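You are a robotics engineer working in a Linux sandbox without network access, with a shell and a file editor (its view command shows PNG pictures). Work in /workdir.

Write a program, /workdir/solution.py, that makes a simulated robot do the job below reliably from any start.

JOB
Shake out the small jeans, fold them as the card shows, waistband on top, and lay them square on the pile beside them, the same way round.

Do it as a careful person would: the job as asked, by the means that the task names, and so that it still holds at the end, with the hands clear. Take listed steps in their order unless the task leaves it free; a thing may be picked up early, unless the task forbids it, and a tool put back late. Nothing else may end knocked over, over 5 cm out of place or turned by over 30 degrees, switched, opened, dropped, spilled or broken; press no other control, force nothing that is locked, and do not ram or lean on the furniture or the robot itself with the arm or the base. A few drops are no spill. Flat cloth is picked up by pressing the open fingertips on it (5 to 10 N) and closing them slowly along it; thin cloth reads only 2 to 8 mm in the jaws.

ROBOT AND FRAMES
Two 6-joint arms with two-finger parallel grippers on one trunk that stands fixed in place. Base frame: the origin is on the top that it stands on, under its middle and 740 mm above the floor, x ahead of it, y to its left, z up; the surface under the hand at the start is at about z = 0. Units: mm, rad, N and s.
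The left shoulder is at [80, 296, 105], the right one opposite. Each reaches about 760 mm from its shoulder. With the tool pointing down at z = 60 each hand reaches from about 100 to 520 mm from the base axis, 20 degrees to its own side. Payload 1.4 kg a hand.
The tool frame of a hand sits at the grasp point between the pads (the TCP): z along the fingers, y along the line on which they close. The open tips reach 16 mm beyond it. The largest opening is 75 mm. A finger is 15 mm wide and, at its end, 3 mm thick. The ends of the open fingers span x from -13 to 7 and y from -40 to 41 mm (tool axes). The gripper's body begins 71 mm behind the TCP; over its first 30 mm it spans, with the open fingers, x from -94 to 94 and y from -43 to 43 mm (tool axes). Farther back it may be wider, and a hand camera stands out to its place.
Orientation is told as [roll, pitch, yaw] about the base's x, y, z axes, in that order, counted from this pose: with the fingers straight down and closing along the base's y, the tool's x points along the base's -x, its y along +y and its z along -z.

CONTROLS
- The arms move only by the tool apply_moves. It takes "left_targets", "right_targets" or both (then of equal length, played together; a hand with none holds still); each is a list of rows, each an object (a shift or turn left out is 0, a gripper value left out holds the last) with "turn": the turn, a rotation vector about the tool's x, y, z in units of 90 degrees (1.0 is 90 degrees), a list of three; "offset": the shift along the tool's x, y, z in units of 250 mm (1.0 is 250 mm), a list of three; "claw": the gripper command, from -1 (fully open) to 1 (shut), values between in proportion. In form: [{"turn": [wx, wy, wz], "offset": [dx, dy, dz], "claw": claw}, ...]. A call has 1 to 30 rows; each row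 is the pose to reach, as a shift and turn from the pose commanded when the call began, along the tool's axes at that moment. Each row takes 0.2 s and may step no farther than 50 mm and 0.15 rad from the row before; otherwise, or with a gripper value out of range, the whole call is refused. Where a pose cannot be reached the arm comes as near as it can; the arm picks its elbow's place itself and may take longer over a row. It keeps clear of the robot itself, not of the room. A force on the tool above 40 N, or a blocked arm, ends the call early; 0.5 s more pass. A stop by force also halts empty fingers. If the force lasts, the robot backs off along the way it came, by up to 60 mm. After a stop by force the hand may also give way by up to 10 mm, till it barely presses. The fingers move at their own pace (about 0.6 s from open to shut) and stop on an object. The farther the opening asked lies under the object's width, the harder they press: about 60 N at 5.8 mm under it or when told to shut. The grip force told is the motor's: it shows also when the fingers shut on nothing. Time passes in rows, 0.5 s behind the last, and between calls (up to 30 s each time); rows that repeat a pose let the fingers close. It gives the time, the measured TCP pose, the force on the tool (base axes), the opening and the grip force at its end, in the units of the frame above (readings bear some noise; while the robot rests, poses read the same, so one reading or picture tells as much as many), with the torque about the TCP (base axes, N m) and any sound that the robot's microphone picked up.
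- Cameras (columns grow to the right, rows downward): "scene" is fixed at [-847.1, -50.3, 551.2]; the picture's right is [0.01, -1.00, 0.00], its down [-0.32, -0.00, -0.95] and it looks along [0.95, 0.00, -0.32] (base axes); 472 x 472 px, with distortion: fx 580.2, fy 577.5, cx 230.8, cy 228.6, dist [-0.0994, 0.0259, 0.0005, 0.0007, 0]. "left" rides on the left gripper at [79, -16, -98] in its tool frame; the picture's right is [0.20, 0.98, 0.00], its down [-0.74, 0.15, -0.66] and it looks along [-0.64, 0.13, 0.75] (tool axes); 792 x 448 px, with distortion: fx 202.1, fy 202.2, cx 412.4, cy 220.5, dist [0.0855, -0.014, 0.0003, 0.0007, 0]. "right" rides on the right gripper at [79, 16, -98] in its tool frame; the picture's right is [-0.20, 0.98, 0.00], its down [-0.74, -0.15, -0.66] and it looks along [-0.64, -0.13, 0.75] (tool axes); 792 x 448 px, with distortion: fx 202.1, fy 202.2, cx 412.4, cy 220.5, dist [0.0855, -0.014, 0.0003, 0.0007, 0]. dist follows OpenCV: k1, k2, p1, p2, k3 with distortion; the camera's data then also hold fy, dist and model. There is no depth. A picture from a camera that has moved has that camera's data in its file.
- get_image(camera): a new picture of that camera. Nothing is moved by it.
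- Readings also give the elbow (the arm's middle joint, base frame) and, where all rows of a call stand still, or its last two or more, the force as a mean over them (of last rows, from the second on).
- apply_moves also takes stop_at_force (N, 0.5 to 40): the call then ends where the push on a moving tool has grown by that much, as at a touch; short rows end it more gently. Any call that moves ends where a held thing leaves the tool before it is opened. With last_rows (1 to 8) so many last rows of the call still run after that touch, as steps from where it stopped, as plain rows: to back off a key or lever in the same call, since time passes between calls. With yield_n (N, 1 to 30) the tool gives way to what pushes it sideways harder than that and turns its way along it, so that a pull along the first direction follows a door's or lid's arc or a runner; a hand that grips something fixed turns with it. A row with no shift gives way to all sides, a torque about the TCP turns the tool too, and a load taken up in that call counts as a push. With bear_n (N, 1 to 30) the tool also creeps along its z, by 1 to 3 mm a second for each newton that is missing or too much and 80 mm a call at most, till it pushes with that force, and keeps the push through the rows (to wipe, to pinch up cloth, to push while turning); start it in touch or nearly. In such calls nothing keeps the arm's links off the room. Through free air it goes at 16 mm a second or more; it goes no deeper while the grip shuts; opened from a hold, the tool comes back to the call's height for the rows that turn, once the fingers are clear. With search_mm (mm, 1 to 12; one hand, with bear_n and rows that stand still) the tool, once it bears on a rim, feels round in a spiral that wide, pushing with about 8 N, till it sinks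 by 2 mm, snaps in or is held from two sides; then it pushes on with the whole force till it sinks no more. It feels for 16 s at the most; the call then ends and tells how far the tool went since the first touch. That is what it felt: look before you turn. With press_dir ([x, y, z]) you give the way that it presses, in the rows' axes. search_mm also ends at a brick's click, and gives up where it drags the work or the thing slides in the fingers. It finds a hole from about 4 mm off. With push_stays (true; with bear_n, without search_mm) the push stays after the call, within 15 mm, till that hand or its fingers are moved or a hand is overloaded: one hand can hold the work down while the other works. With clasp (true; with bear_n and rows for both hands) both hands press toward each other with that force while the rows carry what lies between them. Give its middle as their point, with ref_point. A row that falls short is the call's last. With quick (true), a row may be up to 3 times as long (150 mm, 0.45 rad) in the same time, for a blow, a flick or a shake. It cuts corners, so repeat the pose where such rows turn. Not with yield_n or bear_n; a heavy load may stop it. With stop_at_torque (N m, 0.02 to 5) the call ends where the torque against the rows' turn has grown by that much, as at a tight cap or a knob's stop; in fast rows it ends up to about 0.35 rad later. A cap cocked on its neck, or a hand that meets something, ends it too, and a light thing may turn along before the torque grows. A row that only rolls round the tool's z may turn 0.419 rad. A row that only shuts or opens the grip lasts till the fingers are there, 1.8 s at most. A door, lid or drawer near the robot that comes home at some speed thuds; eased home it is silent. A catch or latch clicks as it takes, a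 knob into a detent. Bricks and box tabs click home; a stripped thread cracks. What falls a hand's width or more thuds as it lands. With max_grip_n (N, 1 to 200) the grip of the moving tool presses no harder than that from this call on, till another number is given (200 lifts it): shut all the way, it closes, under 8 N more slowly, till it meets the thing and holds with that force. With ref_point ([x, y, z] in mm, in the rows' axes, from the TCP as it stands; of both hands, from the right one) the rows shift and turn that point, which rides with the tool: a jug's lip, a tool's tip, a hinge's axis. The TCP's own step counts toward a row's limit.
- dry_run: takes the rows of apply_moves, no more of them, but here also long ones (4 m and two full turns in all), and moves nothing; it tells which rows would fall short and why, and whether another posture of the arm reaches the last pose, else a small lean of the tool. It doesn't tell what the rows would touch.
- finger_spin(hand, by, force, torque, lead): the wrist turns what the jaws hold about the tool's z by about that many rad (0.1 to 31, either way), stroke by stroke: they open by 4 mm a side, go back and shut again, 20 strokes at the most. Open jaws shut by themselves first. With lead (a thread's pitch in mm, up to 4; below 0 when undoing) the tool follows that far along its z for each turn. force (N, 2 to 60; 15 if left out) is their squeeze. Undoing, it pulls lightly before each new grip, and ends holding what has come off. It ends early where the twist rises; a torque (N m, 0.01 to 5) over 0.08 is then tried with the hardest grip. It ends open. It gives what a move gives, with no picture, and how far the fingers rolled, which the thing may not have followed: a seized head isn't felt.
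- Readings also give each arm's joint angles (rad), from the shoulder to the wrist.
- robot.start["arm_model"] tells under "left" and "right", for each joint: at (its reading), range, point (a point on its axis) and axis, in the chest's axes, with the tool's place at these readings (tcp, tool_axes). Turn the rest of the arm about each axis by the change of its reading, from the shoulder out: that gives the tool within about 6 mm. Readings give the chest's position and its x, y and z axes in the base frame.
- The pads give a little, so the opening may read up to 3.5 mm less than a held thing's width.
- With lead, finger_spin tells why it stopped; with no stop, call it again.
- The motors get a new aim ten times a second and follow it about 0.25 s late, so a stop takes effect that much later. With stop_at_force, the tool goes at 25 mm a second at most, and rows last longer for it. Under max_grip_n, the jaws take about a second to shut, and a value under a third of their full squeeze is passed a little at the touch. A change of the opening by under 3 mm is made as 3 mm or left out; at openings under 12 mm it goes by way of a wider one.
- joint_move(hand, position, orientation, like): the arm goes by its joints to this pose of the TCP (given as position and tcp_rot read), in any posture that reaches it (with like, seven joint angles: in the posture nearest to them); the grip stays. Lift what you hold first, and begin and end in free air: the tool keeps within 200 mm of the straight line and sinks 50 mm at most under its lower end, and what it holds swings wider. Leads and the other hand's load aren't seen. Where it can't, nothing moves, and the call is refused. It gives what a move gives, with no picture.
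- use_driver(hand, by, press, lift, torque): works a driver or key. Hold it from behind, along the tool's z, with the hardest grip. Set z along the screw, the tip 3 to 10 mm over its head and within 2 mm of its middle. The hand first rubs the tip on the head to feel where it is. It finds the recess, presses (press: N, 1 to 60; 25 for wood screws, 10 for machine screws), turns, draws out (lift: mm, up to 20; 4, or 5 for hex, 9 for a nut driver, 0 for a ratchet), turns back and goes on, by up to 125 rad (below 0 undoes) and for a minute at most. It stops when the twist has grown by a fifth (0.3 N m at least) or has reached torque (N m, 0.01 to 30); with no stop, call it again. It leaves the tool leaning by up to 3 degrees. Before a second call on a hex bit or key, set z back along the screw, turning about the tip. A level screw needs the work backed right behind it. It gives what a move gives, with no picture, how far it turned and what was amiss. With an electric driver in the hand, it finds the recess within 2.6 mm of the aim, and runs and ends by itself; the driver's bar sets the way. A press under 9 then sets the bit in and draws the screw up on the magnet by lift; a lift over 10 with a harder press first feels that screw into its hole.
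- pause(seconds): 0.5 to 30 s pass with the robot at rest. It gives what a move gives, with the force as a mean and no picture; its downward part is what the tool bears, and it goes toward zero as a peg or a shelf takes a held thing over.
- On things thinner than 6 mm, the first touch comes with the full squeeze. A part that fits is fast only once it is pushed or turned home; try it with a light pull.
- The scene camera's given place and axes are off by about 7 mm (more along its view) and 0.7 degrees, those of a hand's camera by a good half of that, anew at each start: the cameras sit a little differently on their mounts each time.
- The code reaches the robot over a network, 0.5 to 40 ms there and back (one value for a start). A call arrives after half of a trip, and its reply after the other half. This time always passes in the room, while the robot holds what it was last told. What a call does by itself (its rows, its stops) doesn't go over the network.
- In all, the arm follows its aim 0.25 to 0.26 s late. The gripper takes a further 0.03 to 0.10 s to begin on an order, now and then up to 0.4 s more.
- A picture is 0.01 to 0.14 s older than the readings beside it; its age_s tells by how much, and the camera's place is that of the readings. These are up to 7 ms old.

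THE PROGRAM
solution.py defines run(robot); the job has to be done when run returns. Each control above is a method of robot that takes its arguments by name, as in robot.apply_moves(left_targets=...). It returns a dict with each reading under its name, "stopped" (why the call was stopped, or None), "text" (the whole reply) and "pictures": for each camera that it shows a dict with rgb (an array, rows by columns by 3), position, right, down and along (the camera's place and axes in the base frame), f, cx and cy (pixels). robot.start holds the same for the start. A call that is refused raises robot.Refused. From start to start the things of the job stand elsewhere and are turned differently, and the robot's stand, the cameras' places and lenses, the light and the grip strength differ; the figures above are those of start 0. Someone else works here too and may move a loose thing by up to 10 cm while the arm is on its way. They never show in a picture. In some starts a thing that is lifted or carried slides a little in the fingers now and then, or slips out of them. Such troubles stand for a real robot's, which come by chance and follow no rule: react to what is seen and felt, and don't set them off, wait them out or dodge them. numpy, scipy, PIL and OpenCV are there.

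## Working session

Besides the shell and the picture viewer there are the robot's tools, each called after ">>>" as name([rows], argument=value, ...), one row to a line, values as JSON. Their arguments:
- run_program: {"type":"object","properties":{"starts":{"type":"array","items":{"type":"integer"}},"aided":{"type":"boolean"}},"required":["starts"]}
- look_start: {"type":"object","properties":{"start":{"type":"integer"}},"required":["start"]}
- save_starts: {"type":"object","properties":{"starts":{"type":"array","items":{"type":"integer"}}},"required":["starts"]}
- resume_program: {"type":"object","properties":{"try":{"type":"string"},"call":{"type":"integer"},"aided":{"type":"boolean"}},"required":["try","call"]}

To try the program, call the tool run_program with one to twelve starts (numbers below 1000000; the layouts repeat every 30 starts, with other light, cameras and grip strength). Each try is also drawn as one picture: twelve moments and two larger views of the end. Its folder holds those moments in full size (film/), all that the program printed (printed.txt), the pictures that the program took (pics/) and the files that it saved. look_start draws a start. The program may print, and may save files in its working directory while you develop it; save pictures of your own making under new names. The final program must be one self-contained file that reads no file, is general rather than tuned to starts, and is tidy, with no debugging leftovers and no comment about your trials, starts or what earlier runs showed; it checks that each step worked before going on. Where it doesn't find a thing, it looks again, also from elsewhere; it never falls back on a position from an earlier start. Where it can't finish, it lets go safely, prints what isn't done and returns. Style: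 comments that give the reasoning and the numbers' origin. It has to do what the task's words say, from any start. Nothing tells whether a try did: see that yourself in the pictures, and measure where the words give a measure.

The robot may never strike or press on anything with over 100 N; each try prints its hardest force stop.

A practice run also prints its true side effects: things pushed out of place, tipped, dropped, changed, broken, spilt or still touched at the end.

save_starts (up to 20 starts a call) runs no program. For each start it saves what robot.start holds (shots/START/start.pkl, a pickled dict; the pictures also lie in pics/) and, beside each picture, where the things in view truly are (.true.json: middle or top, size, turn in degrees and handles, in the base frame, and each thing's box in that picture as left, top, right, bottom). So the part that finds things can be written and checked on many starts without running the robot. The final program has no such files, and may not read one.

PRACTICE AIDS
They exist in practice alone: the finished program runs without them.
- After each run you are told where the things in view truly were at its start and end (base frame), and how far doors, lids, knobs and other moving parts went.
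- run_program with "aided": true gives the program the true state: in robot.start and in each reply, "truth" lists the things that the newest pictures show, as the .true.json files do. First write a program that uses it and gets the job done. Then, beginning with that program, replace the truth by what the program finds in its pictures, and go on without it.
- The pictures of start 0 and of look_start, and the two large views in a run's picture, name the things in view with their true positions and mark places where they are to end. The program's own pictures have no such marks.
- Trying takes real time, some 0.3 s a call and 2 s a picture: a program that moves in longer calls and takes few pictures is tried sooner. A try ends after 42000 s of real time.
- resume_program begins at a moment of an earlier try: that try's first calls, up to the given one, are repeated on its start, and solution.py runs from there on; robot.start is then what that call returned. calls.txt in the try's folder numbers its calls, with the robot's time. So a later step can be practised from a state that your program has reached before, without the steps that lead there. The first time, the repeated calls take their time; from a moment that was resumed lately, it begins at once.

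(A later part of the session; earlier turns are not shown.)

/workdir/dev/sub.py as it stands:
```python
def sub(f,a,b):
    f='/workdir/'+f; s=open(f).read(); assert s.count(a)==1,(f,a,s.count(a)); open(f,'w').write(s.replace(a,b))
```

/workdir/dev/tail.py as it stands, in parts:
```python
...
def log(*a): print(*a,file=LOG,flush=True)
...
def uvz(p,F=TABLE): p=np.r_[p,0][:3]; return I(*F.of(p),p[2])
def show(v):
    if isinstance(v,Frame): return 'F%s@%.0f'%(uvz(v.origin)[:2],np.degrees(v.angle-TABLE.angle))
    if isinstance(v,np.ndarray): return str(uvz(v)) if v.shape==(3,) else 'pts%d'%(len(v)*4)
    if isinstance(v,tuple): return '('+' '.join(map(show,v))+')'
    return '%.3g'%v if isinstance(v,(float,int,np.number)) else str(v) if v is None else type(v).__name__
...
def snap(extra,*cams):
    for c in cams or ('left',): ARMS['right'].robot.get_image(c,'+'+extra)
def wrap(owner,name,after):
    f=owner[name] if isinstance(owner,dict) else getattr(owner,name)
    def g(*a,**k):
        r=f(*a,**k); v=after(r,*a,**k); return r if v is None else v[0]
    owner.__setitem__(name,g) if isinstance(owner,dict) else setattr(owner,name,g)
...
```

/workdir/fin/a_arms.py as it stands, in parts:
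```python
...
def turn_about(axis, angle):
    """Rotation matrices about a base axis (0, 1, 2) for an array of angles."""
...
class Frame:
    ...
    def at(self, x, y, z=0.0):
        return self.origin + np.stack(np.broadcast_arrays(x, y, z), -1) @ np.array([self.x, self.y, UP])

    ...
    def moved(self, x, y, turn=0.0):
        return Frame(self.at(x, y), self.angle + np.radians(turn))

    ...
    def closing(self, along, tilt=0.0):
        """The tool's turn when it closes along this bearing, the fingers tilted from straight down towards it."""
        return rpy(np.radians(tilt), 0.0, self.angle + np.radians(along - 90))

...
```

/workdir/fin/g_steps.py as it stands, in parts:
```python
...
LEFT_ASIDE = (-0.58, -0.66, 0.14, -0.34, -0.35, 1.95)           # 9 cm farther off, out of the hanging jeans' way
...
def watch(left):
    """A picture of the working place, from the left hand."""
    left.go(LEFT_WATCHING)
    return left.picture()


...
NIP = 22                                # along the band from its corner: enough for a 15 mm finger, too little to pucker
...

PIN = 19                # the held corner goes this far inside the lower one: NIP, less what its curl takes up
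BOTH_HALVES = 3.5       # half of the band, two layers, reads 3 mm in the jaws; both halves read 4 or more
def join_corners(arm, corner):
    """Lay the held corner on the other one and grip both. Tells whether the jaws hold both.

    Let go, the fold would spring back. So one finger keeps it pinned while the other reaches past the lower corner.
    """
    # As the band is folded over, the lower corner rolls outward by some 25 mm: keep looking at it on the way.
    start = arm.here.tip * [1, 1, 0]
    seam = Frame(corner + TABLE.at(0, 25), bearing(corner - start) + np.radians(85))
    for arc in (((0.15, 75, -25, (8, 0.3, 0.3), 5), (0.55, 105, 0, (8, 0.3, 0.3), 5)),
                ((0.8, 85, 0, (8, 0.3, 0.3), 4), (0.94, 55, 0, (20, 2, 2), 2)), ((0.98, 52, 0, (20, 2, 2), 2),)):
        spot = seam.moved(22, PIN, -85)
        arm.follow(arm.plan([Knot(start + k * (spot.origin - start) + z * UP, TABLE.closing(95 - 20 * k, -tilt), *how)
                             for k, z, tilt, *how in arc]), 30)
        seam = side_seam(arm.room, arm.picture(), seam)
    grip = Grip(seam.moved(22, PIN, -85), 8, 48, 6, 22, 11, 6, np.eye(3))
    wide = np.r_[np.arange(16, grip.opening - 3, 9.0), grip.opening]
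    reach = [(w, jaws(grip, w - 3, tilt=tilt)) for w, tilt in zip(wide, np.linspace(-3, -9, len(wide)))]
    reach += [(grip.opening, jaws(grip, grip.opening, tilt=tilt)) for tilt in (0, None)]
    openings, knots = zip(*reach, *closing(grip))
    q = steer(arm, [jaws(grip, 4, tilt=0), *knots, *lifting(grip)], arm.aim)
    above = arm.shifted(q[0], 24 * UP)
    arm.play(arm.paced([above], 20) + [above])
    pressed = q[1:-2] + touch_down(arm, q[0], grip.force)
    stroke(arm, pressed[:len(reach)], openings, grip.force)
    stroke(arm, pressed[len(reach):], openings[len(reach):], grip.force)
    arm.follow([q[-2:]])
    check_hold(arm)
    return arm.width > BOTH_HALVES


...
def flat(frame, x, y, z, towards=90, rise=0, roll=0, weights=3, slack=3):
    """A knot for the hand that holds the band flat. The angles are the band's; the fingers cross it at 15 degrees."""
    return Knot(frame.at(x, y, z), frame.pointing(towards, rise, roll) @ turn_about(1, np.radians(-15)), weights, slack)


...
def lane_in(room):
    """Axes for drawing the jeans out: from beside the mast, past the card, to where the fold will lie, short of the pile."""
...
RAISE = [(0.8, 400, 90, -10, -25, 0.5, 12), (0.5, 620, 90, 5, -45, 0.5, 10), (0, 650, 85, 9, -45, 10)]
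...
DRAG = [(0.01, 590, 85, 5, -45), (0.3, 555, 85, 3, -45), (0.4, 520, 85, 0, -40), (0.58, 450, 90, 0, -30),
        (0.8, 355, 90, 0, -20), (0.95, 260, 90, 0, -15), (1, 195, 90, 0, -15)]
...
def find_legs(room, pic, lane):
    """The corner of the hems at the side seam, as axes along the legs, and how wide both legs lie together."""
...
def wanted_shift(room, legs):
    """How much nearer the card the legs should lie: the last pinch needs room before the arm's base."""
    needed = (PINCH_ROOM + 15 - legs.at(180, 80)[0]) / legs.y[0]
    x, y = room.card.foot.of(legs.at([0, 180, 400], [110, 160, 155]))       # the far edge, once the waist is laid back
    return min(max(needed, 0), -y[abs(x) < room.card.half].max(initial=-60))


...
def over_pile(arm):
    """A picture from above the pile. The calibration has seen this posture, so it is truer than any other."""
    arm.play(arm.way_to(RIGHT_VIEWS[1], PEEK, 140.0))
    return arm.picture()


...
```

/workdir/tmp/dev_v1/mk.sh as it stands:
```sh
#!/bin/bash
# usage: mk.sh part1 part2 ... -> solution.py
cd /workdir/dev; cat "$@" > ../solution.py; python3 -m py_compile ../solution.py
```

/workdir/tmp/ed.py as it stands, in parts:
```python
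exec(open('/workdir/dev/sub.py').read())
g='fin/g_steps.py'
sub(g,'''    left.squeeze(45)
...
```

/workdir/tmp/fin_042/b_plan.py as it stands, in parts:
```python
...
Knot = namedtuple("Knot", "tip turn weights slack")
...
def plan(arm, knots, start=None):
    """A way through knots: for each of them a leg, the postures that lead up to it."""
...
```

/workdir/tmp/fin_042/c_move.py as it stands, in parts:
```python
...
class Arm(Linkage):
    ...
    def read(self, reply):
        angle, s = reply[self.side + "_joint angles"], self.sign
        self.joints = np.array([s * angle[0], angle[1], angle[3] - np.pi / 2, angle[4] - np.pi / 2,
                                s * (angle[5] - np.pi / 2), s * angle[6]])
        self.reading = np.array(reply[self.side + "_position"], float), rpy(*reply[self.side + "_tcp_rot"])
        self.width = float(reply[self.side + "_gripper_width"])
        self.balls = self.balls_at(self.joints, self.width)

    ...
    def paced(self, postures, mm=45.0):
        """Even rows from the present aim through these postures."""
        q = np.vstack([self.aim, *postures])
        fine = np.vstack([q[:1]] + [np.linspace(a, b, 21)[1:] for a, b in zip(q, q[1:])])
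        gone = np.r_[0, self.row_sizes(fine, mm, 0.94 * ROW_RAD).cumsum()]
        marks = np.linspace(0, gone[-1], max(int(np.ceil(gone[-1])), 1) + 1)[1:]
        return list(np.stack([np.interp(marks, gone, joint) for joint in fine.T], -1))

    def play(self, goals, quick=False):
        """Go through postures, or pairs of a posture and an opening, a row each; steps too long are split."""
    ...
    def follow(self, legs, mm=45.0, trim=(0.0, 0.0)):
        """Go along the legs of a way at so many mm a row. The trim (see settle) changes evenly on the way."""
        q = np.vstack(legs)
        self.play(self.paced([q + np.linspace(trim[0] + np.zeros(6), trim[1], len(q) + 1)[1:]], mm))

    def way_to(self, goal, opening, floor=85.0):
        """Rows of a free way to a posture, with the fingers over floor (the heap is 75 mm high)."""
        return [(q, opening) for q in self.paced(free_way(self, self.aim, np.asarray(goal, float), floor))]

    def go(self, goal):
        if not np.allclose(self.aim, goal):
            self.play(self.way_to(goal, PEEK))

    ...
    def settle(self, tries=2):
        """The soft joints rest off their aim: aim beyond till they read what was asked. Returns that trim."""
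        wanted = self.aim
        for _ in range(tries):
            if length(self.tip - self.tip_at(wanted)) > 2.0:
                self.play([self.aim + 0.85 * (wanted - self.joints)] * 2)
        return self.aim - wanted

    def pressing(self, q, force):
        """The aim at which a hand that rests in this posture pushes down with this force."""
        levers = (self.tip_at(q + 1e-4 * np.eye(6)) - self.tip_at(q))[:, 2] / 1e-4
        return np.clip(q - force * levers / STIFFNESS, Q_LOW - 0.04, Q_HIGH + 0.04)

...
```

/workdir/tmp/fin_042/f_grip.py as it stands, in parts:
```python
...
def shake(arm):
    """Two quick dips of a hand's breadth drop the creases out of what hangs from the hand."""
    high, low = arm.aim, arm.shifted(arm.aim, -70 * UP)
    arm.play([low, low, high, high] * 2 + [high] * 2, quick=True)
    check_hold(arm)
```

View /workdir/runs/043_start479/film.png

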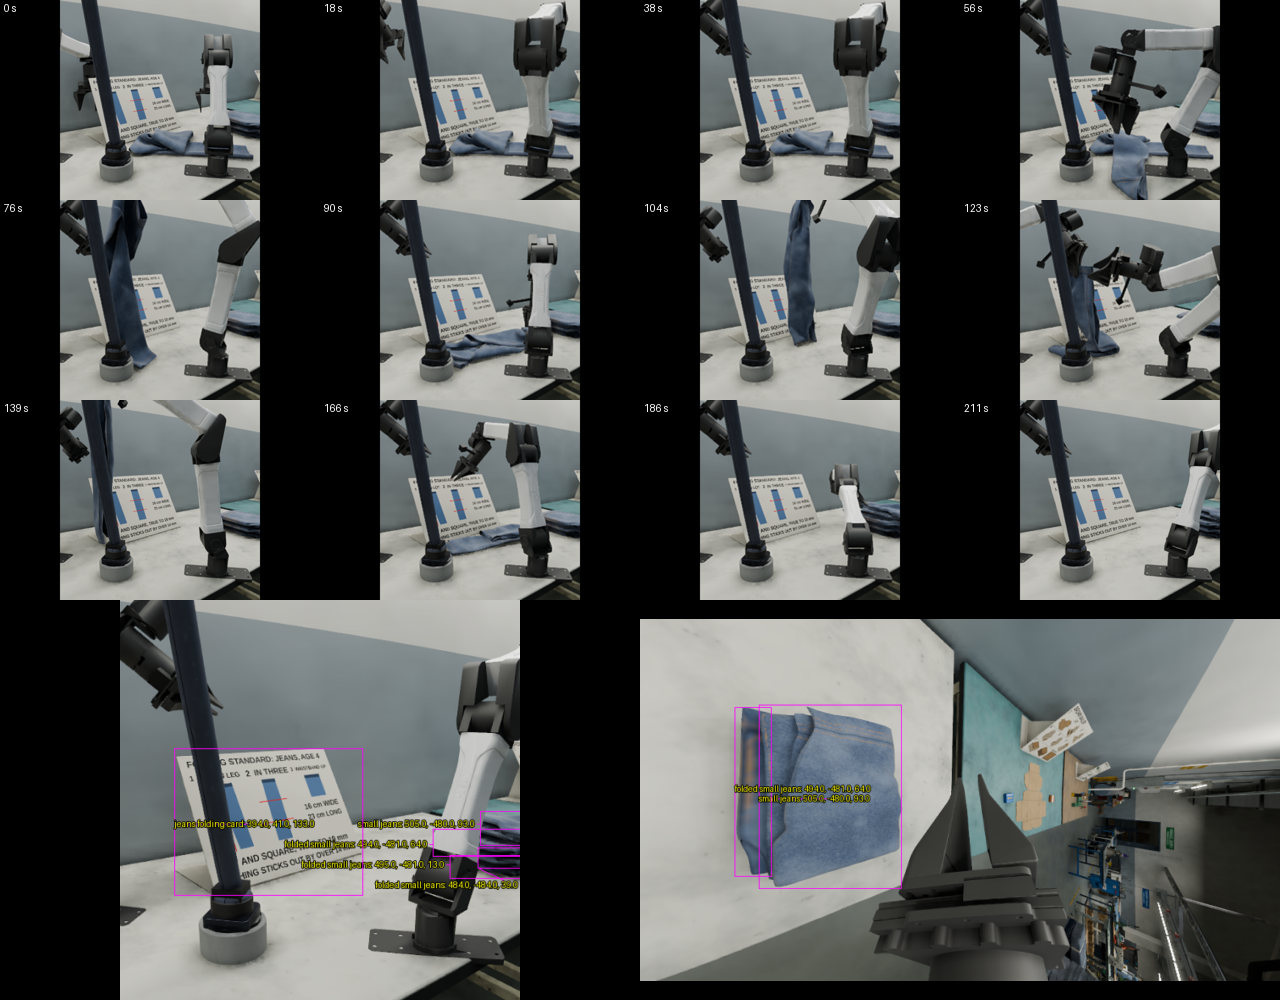

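```bash
cd /workdir; python - <<'E'
exec(open('/workdir/dev/sub.py').read())
g='fin/g_steps.py'
s=open('/workdir/'+g).read().replace('seam.moved(22, PIN, -85)','seam.moved(*PIN, -85)'); open('/workdir/'+g,'w').write(s)
sub(g,'PIN = 19                # the held corner goes this far inside the lower one: NIP, less what its curl takes up','PIN = (23, 20)          # the fingers go as far inside the lower corner as they have come to lie inside the held one')
E
cat > dev/x17.py <<'E'


wrap(Arm,'squeeze',lambda r,a,w:(log('SQ',a.side,w,a.width),snap('sq','left','right') if a.side=='right' else None)[3:] or None)
PIN=(31 if N%3==2 else 15,20)
CURES=[(7,-18,0),(27,0,0),(7,0,22),(7,14,0)]; CURES=[(7,0,0)]+CURES[N%4:]+CURES[:N%4]
_draw_out=draw_out
def draw_out(arm):
    lane,run=lane_in(arm.room); shift=np.clip(wanted_shift(arm.room, lane.moved(75, -85, -7)), 0, 45)
    def along(path,c): return arm.plan([flat(lane, share * run, shift, z, towards + c[0], rise+c[1]*(.4 if z>600 else 1), min(roll+c[2],-15), *rest) for share, z, towards, rise, roll, *rest in path])
    arm.follow(along(RAISE[-1:],CURES[0]))
    for c,nxt in zip(CURES,CURES[1:]+CURES[:1]):
        shake(arm); way=along(DRAG,c); trim=arm.settle(1); arm.follow(way,36,(trim,.5*trim))
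        l,w=find_legs(arm.room,watch(arm.other),lane); t=REC[-1]['truth']; log('CURE',c,show(w),*[uvz(k,l or lane)[:2] for k in t['own_corners'][:2]])
        arm.other.go(LEFT_ASIDE); arm.follow(along(RAISE,nxt))
    return _draw_out(arm)
def pat(arm,spots,force):
    pile = arm.room.pile; turn = pile.middle.closing(0) @ turn_about(1, np.radians(-35))
    way = plan(arm, [Knot(pile.middle.at(x, y, pile.top + z), turn, 0.5, 1) for x, y in spots for z in (85, 28, 85)])
    arm.play(arm.way_to(way[0][-1], 25, pile.top + 70))
    for over, down, up in zip(way[::3], way[1::3], way[2::3]):
        arm.play(arm.paced([over]) + [over[-1], (over[-1] + down[-1]) / 2, down[-1]] + [arm.pressing(down[-1], force)] * 4 + [down[-1], up[-1]])
    snap('pat','right'); t=REC[-1]['truth']; log('PAT',spots,force,t and (t['top_z'],t['centre']))
def side(a):
    P=a.room.pile.middle
    q=plan(a,[Knot(P.at(0,190,90),P.closing(0)@turn_about(1,np.radians(-30)),1,10)])[0][-1]; a.play(a.way_to(q,14,60.)); snap('side','right')
def after_run():
    log('END',REC[-1]['truth']); a=ARMS['right']
    if REC[-1]['tag']!='inspect': return
    side(a)
    pat(a,[(-85,y) for y in (-62,-22,18,58)],7); pat(a,[(-85,y) for y in (-50,0,50)],13); pat(a,[(85,y) for y in (-50,-10,30)],10); pat(a,[(x,-58) for x in (-40,10,60)],10)
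    side(a); over_pile(a)
_inspect=inspect
def inspect(a):
    try: _inspect(a)
    except Trouble as t: print(t)
E
dev/mk.sh tail x17; C=170 dev/dry.sh 86 | grep -v "take_corner\|peel\|spread\|join\|grip_flat\|SQ\|smooth\|lay_on"
```

```text
the jeans stick out from the pile by 475 mm
== 86
  plan hoist gap [56] tip [0, 0, 0, 0, 0] turn ['3/2/3', '10/11/13', '9/14/14', '3/7/7', '2/1/2']
  plan draw_out gap [111] tip [0, 0] turn ['4/1/4', '5/3/6']
  plan draw_out gap [24] tip [0, 0, 0, 0, 0, 0, 0, 0] turn ['3/2/2', '4/2/5', '3/1/3', '1/1/2', '0/2/2', '3/1/3', '5/2/5', '8/2/8']
CURE (7, 0, 0) 134 [337, -249] [238, 13]
  plan draw_out gap [29] tip [0, 0, 0, 0] turn ['3/2/2', '4/3/5', '4/8/9', '2/2/3']
  plan draw_out gap [24] tip [0, 0, 0, 0, 0, 0, 0, 0] turn ['3/2/3', '1/5/5', '2/2/2', '2/1/2', '1/2/2', '2/1/3', '5/2/5', '8/2/8']
CURE (7, 0, 22) 134 [337, -249] [238, 13]
  plan draw_out gap [28] tip [0, 0, 0, 0] turn ['2/1/2', '5/3/5', '2/10/9', '2/1/2']
  plan draw_out gap [31] tip [0, 0, 0, 0, 0, 0, 0, 0] turn ['4/2/4', '1/6/6', '3/2/2', '2/2/2', '1/2/2', '5/3/6', '14/4/15', '20/3/20']
CURE (7, 14, 0) 134 [337, -249] [238, 13]
  plan draw_out gap [34] tip [0, 0, 0, 0] turn ['4/1/4', '14/9/16', '2/10/10', '7/3/8']
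  plan draw_out gap [32] tip [0, 0, 0, 0, 0, 0, 0, 0] turn ['3/3/2', '10/3/11', '4/2/4', '1/2/2', '1/1/2', '2/0/2', '2/1/3', '4/2/4']
CURE (7, -18, 0) 134 [337, -249] [238, 13]
  plan draw_out gap [33] tip [0, 0, 0, 0] turn ['1/1/0', '9/10/14', '8/8/10', '3/1/3']
  plan draw_out gap [22] tip [0, 0, 0, 0, 0, 0, 0, 0] turn ['3/1/3', '5/3/6', '4/2/4', '2/2/3', '3/1/3', '8/8/12', '10/14/17', '12/17/21']
CURE (27, 0, 0) 134 [337, -249] [238, 13]
  plan draw_out gap [26] tip [0, 0, 0, 0] turn ['2/1/2', '3/2/4', '1/9/9', '3/0/3']
  plan draw_out gap [122] tip [0, 0] turn ['1/0/1', '1/1/1']
  plan draw_out gap [24] tip [0, 0, 0, 0, 0, 0, 0, 0] turn ['3/2/3', '2/4/4', '3/1/2', '1/1/2', '0/2/2', '3/1/3', '5/2/5', '8/2/8']
  plan draw_out gap [26] tip [0, 0, 0, 0] turn ['2/1/2', '2/8/8', '3/9/9', '3/1/3']
  plan draw_out gap [21] tip [0, 0, 0, 0, 0, 0, 0, 0] turn ['3/1/3', '4/4/5', '3/2/4', '2/2/3', '1/1/2', '6/4/7', '9/9/12', '11/12/16']
  plan fold_waist_back gap [7] tip [0, 0, 0, 0, 0, 0, 0, 0, 0] turn ['0/4/4', '18/24/25', '13/14/14', '2/3/3', '2/2/3', '5/3/4', '4/3/4', '3/5/4', '1/2/2']
  plan fold_waist_back gap [29] tip [0, 0, 0, 0] turn ['1/3/3', '2/4/3', '11/6/9', '11/6/12']
END {'name': 'small jeans', 'centre': [200.0, -177.0, 19.0], 'corners': [[73.0, -46.0, 20.0], [151.0, -464.0, 10.0], [255.0, -449.0, 9.0], [278.0, -76.0, 30.0]], 'top_z':
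  plan after_run gap [117] tip [0] turn ['0/0/0']
  plan after_run gap [40] tip [0, 0, 0, 0, 0, 0, 0, 0, 0, 0, 0, 0] turn ['5/1/5', '1/0/1', '6/1/6', '2/0/2', '4/1/4', '4/1/4', '0/0/0', '6/1/6', '2/1/2', '2/1/2', '8/2/8'
PAT [(-85, -62), (-85, -22), (-85, 18), (-85, 58)] 7 (74.0, [200.0, -177.0, 19.0])
  plan after_run gap [39] tip [0, 0, 0, 0, 0, 0, 0, 0, 0] turn ['6/1/6', '0/0/0', '6/1/6', '1/1/1', '5/1/5', '3/1/3', '2/1/2', '8/2/8', '1/0/1']
PAT [(-85, -50), (-85, 0), (-85, 50)] 13 (74.0, [200.0, -177.0, 19.0])
  plan after_run gap [34] tip [0, 0, 0, 0, 0, 0, 0, 0, 0] turn ['7/4/8', '2/1/2', '8/4/8', '4/2/4', '1/1/1', '5/3/5', '2/2/2', '4/2/4', '2/2/3']
PAT [(85, -50), (85, -10), (85, 30)] 10 (74.0, [200.0, -177.0, 19.0])
  plan after_run gap [40] tip [0, 0, 0, 0, 0, 0, 0, 0, 0] turn ['1/1/1', '5/3/6', '2/2/2', '3/2/3', '3/1/3', '3/1/3', '5/4/7', '1/2/2', '5/3/6']
PAT [(-40, -58), (10, -58), (60, -58)] 10 (74.0, [200.0, -177.0, 19.0])
  plan after_run gap [117] tip [0] turn ['0/0/0']
  move after_run r 11 t 313.1 cpu 0.0 wall 23 tip [732, 29, 346] err [0, 0, 0] F [0, 0, 1] w 14.0 
cpu 27.4
```

>>> run_program(starts=[741,759,797,830,867,885,928,949,978,654,665,691], aided=true)

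```text
start 741: the program ran to its end; ended at 380 s after 236 calls; force stops 0; side effects: none; picture: runs/044_start741/film.png
truly, at the start (base frame, mm): small jeans middle [201.0, -65.0, 19.0], its own corners (two of the hem, then the upper outer ends) [[181.0, -355.0, 9.0], [293.0, -100.0, 5.0], [282.0, -103.0, 8.0], [196.0, -22.0, 2.0]], the middle of its top edge [280.0, -8.0, 4.0], 39% lying open; folded small jeans middle [494.0, -481.0, 64.0], turned -45.0 degrees; jeans folding card middle [505.0, -97.0, 133.0], turned -45.0 degrees; folded small jeans middle [484.0, -484.0, 39.0], turned -44.0 degrees; folded small jeans middle [495.0, -481.0, 13.0], turned -46.0 degrees
truly, at the end (base frame, mm): small jeans middle [500.0, -481.0, 91.0], its own corners (two of the hem, then the upper outer ends) [[428.0, -478.0, 82.0], [434.0, -495.0, 79.0], [547.0, -384.0, 112.0], [539.0, -387.0, 100.0]], the middle of its top edge [631.0, -452.0, 92.0], 23% lying open; folded small jeans middle [494.0, -481.0, 64.0], turned -45.0 degrees; folded small jeans middle [484.0, -484.0, 39.0], turned -44.0 degrees; folded small jeans middle [495.0, -481.0, 13.0], turned -46.0 degrees

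start 759: the program ran to its end; ended at 366 s after 228 calls; force stops 0; side effects: none; picture: runs/044_start759/film.png
truly, at the start (base frame, mm): small jeans middle [249.0, -150.0, 19.0], its own corners (two of the hem, then the upper outer ends) [[153.0, -425.0, 10.0], [329.0, -208.0, 5.0], [317.0, -208.0, 8.0], [255.0, -108.0, 2.0]], the middle of its top edge [340.0, -115.0, 3.0], 39% lying open; folded small jeans middle [494.0, -481.0, 64.0], turned -45.0 degrees; folded small jeans middle [484.0, -484.0, 39.0], turned -44.0 degrees; folded small jeans middle [495.0, -481.0, 13.0], turned -46.0 degrees; jeans folding card middle [442.0, 65.0, 133.0], turned -44.0 degrees
truly, at the end (base frame, mm): small jeans middle [492.0, -476.0, 92.0], its own corners (two of the hem, then the upper outer ends) [[450.0, -477.0, 79.0], [446.0, -479.0, 79.0], [547.0, -382.0, 109.0], [533.0, -389.0, 100.0]], the middle of its top edge [625.0, -454.0, 90.0], 23% lying open; folded small jeans middle [494.0, -481.0, 64.0], turned -45.0 degrees; folded small jeans middle [485.0, -483.0, 39.0], turned -44.0 degrees; folded small jeans middle [496.0, -481.0, 13.0], turned -46.0 degrees; jeans folding card middle [442.0, 65.0, 133.0], turned -44.0 degrees

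start 797: the program ran to its end; ended at 427 s after 270 calls; force stops 0; side effects: none; picture: runs/044_start797/film.png
truly, at the start (base frame, mm): small jeans middle [213.0, -70.0, 19.0], its own corners (two of the hem, then the upper outer ends) [[182.0, -359.0, 10.0], [305.0, -108.0, 5.0], [293.0, -111.0, 8.0], [209.0, -27.0, 2.0]], the middle of its top edge [294.0, -16.0, 3.0], 39% lying open; folded small jeans middle [494.0, -481.0, 64.0], turned -45.0 degrees; folded small jeans middle [484.0, -484.0, 39.0], turned -44.0 degrees; folded small jeans middle [495.0, -481.0, 13.0], turned -46.0 degrees; jeans folding card middle [514.0, -49.0, 133.0], turned -52.0 degrees
truly, at the end (base frame, mm): small jeans middle [498.0, -473.0, 92.0], its own corners (two of the hem, then the upper outer ends) [[466.0, -464.0, 79.0], [477.0, -486.0, 89.0], [478.0, -427.0, 115.0], [547.0, -406.0, 99.0]], the middle of its top edge [572.0, -474.0, 103.0], 26% lying open; folded small jeans middle [494.0, -481.0, 64.0], turned -45.0 degrees; folded small jeans middle [484.0, -484.0, 39.0], turned -44.0 degrees; folded small jeans middle [495.0, -481.0, 13.0], turned -46.0 degrees; jeans folding card middle [514.0, -49.0, 133.0], turned -52.0 degrees

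start 830: the program ran to its end; ended at 364 s after 224 calls; force stops 0; side effects: none; picture: runs/044_start830/film.png
truly, at the start (base frame, mm): small jeans middle [297.0, -219.0, 19.0], its own corners (two of the hem, then the upper outer ends) [[271.0, -509.0, 10.0], [389.0, -256.0, 5.0], [377.0, -259.0, 8.0], [292.0, -177.0, 2.0]], the middle of its top edge [377.0, -164.0, 3.0], 39% lying open; jeans folding card middle [536.0, -94.0, 133.0], turned -43.0 degrees; folded small jeans middle [529.0, -516.0, 64.0], turned -45.0 degrees; folded small jeans middle [520.0, -519.0, 39.0], turned -44.0 degrees; folded small jeans middle [531.0, -516.0, 13.0], turned -46.0 degrees
truly, at the end (base frame, mm): small jeans middle [526.0, -514.0, 91.0], its own corners (two of the hem, then the upper outer ends) [[466.0, -532.0, 80.0], [488.0, -518.0, 87.0], [587.0, -425.0, 112.0], [573.0, -423.0, 103.0]], the middle of its top edge [659.0, -497.0, 84.0], 24% lying open; folded small jeans middle [529.0, -516.0, 64.0], turned -45.0 degrees; folded small jeans middle [520.0, -519.0, 39.0], turned -44.0 degrees; folded small jeans middle [531.0, -516.0, 13.0], turned -46.0 degrees

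start 867: the program ran to its end; ended at 361 s after 226 calls; force stops 0; side effects: none; picture: runs/044_start867/film.png
truly, at the start (base frame, mm): small jeans middle [196.0, -109.0, 19.0], its own corners (two of the hem, then the upper outer ends) [[179.0, -400.0, 10.0], [289.0, -143.0, 5.0], [277.0, -147.0, 8.0], [190.0, -67.0, 2.0]], the middle of its top edge [274.0, -51.0, 3.0], 39% lying open; folded small jeans middle [494.0, -481.0, 64.0], turned -45.0 degrees; folded small jeans middle [484.0, -484.0, 39.0], turned -44.0 degrees; folded small jeans middle [495.0, -481.0, 13.0], turned -46.0 degrees; jeans folding card middle [436.0, 13.0, 133.0], turned -57.0 degrees
truly, at the end (base frame, mm): small jeans middle [502.0, -478.0, 91.0], its own corners (two of the hem, then the upper outer ends) [[437.0, -467.0, 79.0], [451.0, -459.0, 84.0], [546.0, -379.0, 115.0], [528.0, -378.0, 104.0]], the middle of its top edge [627.0, -439.0, 86.0], 24% lying open; folded small jeans middle [494.0, -481.0, 64.0], turned -45.0 degrees; folded small jeans middle [484.0, -484.0, 39.0], turned -44.0 degrees; folded small jeans middle [495.0, -481.0, 13.0], turned -46.0 degrees; jeans folding card middle [436.0, 13.0, 133.0], turned -57.0 degrees

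start 885: the program ran to its end; ended at 367 s after 224 calls; force stops 0; side effects: none; picture: runs/044_start885/film.png
truly, at the start (base frame, mm): small jeans middle [214.0, -73.0, 19.0], its own corners (two of the hem, then the upper outer ends) [[195.0, -364.0, 10.0], [306.0, -107.0, 5.0], [295.0, -111.0, 8.0], [208.0, -31.0, 2.0]], the middle of its top edge [292.0, -16.0, 3.0], 39% lying open; folded small jeans middle [494.0, -481.0, 64.0], turned -45.0 degrees; folded small jeans middle [484.0, -484.0, 39.0], turned -44.0 degrees; folded small jeans middle [495.0, -481.0, 13.0], turned -46.0 degrees; jeans folding card middle [425.0, 17.0, 133.0], turned -55.0 degrees
truly, at the end (base frame, mm): small jeans middle [502.0, -476.0, 91.0], its own corners (two of the hem, then the upper outer ends) [[433.0, -487.0, 79.0], [441.0, -487.0, 84.0], [557.0, -378.0, 113.0], [541.0, -379.0, 98.0]], the middle of its top edge [637.0, -444.0, 83.0], 23% lying open; folded small jeans middle [494.0, -481.0, 64.0], turned -45.0 degrees; folded small jeans middle [484.0, -484.0, 39.0], turned -44.0 degrees; folded small jeans middle [495.0, -481.0, 13.0], turned -46.0 degrees; jeans folding card middle [429.0, 21.0, 133.0], turned -55.0 degrees

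start 928: the program ran to its end; ended at 381 s after 226 calls; force stops 0; side effects: none; picture: runs/044_start928/film.png
truly, at the start (base frame, mm): small jeans middle [241.0, -109.0, 19.0], its own corners (two of the hem, then the upper outer ends) [[214.0, -399.0, 10.0], [333.0, -146.0, 5.0], [321.0, -149.0, 8.0], [236.0, -67.0, 2.0]], the middle of its top edge [321.0, -54.0, 3.0], 39% lying open; folded small jeans middle [494.0, -481.0, 64.0], turned -45.0 degrees; folded small jeans middle [484.0, -484.0, 39.0], turned -44.0 degrees; jeans folding card middle [411.0, 51.0, 133.0], turned -36.0 degrees; folded small jeans middle [495.0, -481.0, 13.0], turned -46.0 degrees
truly, at the end (base frame, mm): small jeans middle [496.0, -471.0, 91.0], its own corners (two of the hem, then the upper outer ends) [[444.0, -468.0, 79.0], [437.0, -463.0, 81.0], [549.0, -370.0, 113.0], [530.0, -368.0, 103.0]], the middle of its top edge [624.0, -436.0, 85.0], 22% lying open; folded small jeans middle [494.0, -481.0, 64.0], turned -45.0 degrees; folded small jeans middle [484.0, -484.0, 39.0], turned -44.0 degrees; folded small jeans middle [495.0, -481.0, 13.0], turned -46.0 degrees; jeans folding card middle [411.0, 51.0, 133.0], turned -36.0 degrees

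start 949: the program ran to its end; ended at 381 s after 235 calls; force stops 0; side effects: none; picture: runs/044_start949/film.png
truly, at the start (base frame, mm): small jeans middle [221.0, -106.0, 19.0], its own corners (two of the hem, then the upper outer ends) [[202.0, -396.0, 10.0], [314.0, -140.0, 5.0], [302.0, -144.0, 8.0], [215.0, -63.0, 2.0]], the middle of its top edge [299.0, -48.0, 3.0], 39% lying open; folded small jeans middle [494.0, -481.0, 64.0], turned -45.0 degrees; folded small jeans middle [484.0, -484.0, 39.0], turned -44.0 degrees; jeans folding card middle [399.0, 42.0, 133.0], turned -39.0 degrees; folded small jeans middle [495.0, -481.0, 13.0], turned -46.0 degrees
truly, at the end (base frame, mm): small jeans middle [444.0, -451.0, 66.0], its own corners (two of the hem, then the upper outer ends) [[331.0, -274.0, 9.0], [337.0, -290.0, 6.0], [510.0, -349.0, 80.0], [459.0, -428.0, 79.0]], the middle of its top edge [570.0, -388.0, 78.0], 33% lying open; folded small jeans middle [494.0, -481.0, 64.0], turned -45.0 degrees; folded small jeans middle [484.0, -484.0, 39.0], turned -44.0 degrees; jeans folding card middle [399.0, 42.0, 133.0], turned -39.0 degrees; folded small jeans middle [495.0, -481.0, 13.0], turned -46.0 degrees
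the jeans stick out from the pile by 54 mm

start 978: the program ran to its end; ended at 360 s after 225 calls; force stops 0; side effects: none; picture: runs/044_start978/film.png
truly, at the start (base frame, mm): small jeans middle [207.0, -163.0, 19.0], its own corners (two of the hem, then the upper outer ends) [[234.0, -453.0, 10.0], [304.0, -182.0, 5.0], [293.0, -188.0, 8.0], [194.0, -122.0, 2.0]], the middle of its top edge [275.0, -94.0, 3.0], 39% lying open; folded small jeans middle [494.0, -481.0, 64.0], turned -45.0 degrees; folded small jeans middle [484.0, -484.0, 39.0], turned -44.0 degrees; folded small jeans middle [495.0, -481.0, 13.0], turned -46.0 degrees; jeans folding card middle [532.0, -3.0, 133.0], turned -45.0 degrees
truly, at the end (base frame, mm): small jeans middle [495.0, -472.0, 92.0], its own corners (two of the hem, then the upper outer ends) [[438.0, -476.0, 79.0], [446.0, -469.0, 83.0], [523.0, -368.0, 114.0], [529.0, -386.0, 99.0]], the middle of its top edge [609.0, -429.0, 88.0], 22% lying open; folded small jeans middle [494.0, -481.0, 64.0], turned -45.0 degrees; folded small jeans middle [484.0, -484.0, 39.0], turned -44.0 degrees; folded small jeans middle [495.0, -481.0, 13.0], turned -46.0 degrees; jeans folding card middle [532.0, -3.0, 133.0], turned -45.0 degrees

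start 654: the program ran to its end; ended at 379 s after 235 calls; force stops 0; side effects: none; picture: runs/044_start654/film.png
truly, at the start (base frame, mm): small jeans middle [217.0, -162.0, 19.0], its own corners (two of the hem, then the upper outer ends) [[269.0, -448.0, 10.0], [316.0, -172.0, 5.0], [305.0, -179.0, 8.0], [201.0, -122.0, 2.0]], the middle of its top edge [279.0, -87.0, 3.0], 39% lying open; folded small jeans middle [494.0, -481.0, 64.0], turned -45.0 degrees; jeans folding card middle [530.0, -110.0, 133.0], turned -50.0 degrees; folded small jeans middle [484.0, -484.0, 39.0], turned -44.0 degrees; folded small jeans middle [495.0, -481.0, 13.0], turned -46.0 degrees
truly, at the end (base frame, mm): small jeans middle [494.0, -483.0, 91.0], its own corners (two of the hem, then the upper outer ends) [[446.0, -498.0, 78.0], [437.0, -497.0, 83.0], [542.0, -383.0, 118.0], [537.0, -393.0, 101.0]], the middle of its top edge [626.0, -457.0, 88.0], 24% lying open; folded small jeans middle [494.0, -481.0, 64.0], turned -45.0 degrees; folded small jeans middle [484.0, -484.0, 39.0], turned -44.0 degrees; folded small jeans middle [495.0, -481.0, 13.0], turned -46.0 degrees

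start 665: the program ran to its end; ended at 374 s after 235 calls; force stops 0; side effects: none; picture: runs/044_start665/film.png
truly, at the start (base frame, mm): small jeans middle [214.0, -103.0, 19.0], its own corners (two of the hem, then the upper outer ends) [[251.0, -392.0, 10.0], [312.0, -119.0, 5.0], [301.0, -125.0, 8.0], [200.0, -63.0, 2.0]], the middle of its top edge [280.0, -31.0, 3.0], 39% lying open; folded small jeans middle [494.0, -481.0, 64.0], turned -45.0 degrees; folded small jeans middle [484.0, -484.0, 39.0], turned -44.0 degrees; folded small jeans middle [495.0, -481.0, 13.0], turned -46.0 degrees; jeans folding card middle [491.0, -3.0, 133.0], turned -49.0 degrees
truly, at the end (base frame, mm): small jeans middle [483.0, -482.0, 91.0], its own corners (two of the hem, then the upper outer ends) [[410.0, -494.0, 79.0], [409.0, -498.0, 81.0], [541.0, -392.0, 113.0], [518.0, -390.0, 102.0]], the middle of its top edge [614.0, -455.0, 83.0], 24% lying open; folded small jeans middle [494.0, -481.0, 64.0], turned -45.0 degrees; folded small jeans middle [484.0, -484.0, 39.0], turned -44.0 degrees; folded small jeans middle [495.0, -481.0, 13.0], turned -46.0 degrees; jeans folding card middle [491.0, -3.0, 133.0], turned -49.0 degrees

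start 691: the program ran to its end; ended at 420 s after 259 calls; force stops 0; side effects: none; picture: runs/044_start691/film.png
truly, at the start (base frame, mm): small jeans middle [201.0, -115.0, 19.0], its own corners (two of the hem, then the upper outer ends) [[120.0, -395.0, 10.0], [284.0, -168.0, 5.0], [272.0, -169.0, 8.0], [204.0, -72.0, 2.0]], the middle of its top edge [290.0, -75.0, 3.0], 39% lying open; folded small jeans middle [494.0, -481.0, 64.0], turned -45.0 degrees; folded small jeans middle [484.0, -484.0, 39.0], turned -44.0 degrees; folded small jeans middle [495.0, -481.0, 13.0], turned -46.0 degrees; jeans folding card middle [472.0, 2.0, 133.0], turned -45.0 degrees
truly, at the end (base frame, mm): small jeans middle [489.0, -474.0, 91.0], its own corners (two of the hem, then the upper outer ends) [[435.0, -452.0, 79.0], [432.0, -494.0, 79.0], [562.0, -401.0, 115.0], [520.0, -407.0, 100.0]], the middle of its top edge [568.0, -457.0, 93.0], 25% lying open; folded small jeans middle [494.0, -481.0, 64.0], turned -45.0 degrees; folded small jeans middle [484.0, -484.0, 39.0], turned -44.0 degrees; folded small jeans middle [495.0, -481.0, 13.0], turned -46.0 degrees; jeans folding card middle [472.0, 2.0, 133.0], turned -45.0 degrees
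```

```bash
cd /workdir; ls; ls runs 2>/dev/null | tail -3; cat dev/mk.sh; cat dev/x17.py
```

```text
__pycache__
dev
fin
pics
runs
shots
solution.py
start0
tmp
044_start928
044_start949
044_start978
#!/bin/bash
# usage: mk.sh [dev parts] -> solution.py from fin/*.py and the dev parts
cd /workdir; cat fin/*.py > solution.py; for f in "$@"; do cat dev/$f.py >> solution.py; done; python3 -m py_compile solution.py


wrap(Arm,'squeeze',lambda r,a,w:(log('SQ',a.side,w,a.width),snap('sq','left','right') if a.side=='right' else None)[3:] or None)
PIN=(31 if N%3==2 else 15,20)
CURES=[(7,-18,0),(27,0,0),(7,0,22),(7,14,0)]; CURES=[(7,0,0)]+CURES[N%4:]+CURES[:N%4]
_draw_out=draw_out
def draw_out(arm):
    lane,run=lane_in(arm.room); shift=np.clip(wanted_shift(arm.room, lane.moved(75, -85, -7)), 0, 45)
    def along(path,c): return arm.plan([flat(lane, share * run, shift, z, towards + c[0], rise+c[1]*(.4 if z>600 else 1), min(roll+c[2],-15), *rest) for share, z, towards, rise, roll, *rest in path])
    arm.follow(along(RAISE[-1:],CURES[0]))
    for c,nxt in zip(CURES,CURES[1:]+CURES[:1]):
        shake(arm); way=along(DRAG,c); trim=arm.settle(1); arm.follow(way,36,(trim,.5*trim))
        l,w=find_legs(arm.room,watch(arm.other),lane); t=REC[-1]['truth']; log('CURE',c,show(w),*[uvz(k,l or lane)[:2] for k in t['own_corners'][:2]])
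        arm.other.go(LEFT_ASIDE); arm.follow(along(RAISE,nxt))
    return _draw_out(arm)
def pat(arm,spots,force):
    pile = arm.room.pile; turn = pile.middle.closing(0) @ turn_about(1, np.radians(-35))
    way = plan(arm, [Knot(pile.middle.at(x, y, pile.top + z), turn, 0.5, 1) for x, y in spots for z in (85, 28, 85)])
    arm.play(arm.way_to(way[0][-1], 25, pile.top + 70))
    for over, down, up in zip(way[::3], way[1::3], way[2::3]):
        arm.play(arm.paced([over]) + [over[-1], (over[-1] + down[-1]) / 2, down[-1]] + [arm.pressing(down[-1], force)] * 4 + [down[-1], up[-1]])
    snap('pat','right'); t=REC[-1]['truth']; log('PAT',spots,force,t and (t['top_z'],t['centre']))
def side(a):
    P=a.room.pile.middle
    q=plan(a,[Knot(P.at(0,190,90),P.closing(0)@turn_about(1,np.radians(-30)),1,10)])[0][-1]; a.play(a.way_to(q,14,60.)); snap('side','right')
def after_run():
    log('END',REC[-1]['truth']); a=ARMS['right']
    if REC[-1]['tag']!='inspect': return
    side(a)
    pat(a,[(-85,y) for y in (-62,-22,18,58)],7); pat(a,[(-85,y) for y in (-50,0,50)],13); pat(a,[(85,y) for y in (-50,-10,30)],10); pat(a,[(x,-58) for x in (-40,10,60)],10)
    side(a); over_pile(a)
_inspect=inspect
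def inspect(a):
    try: _inspect(a)
    except Trouble as t: print(t)
```

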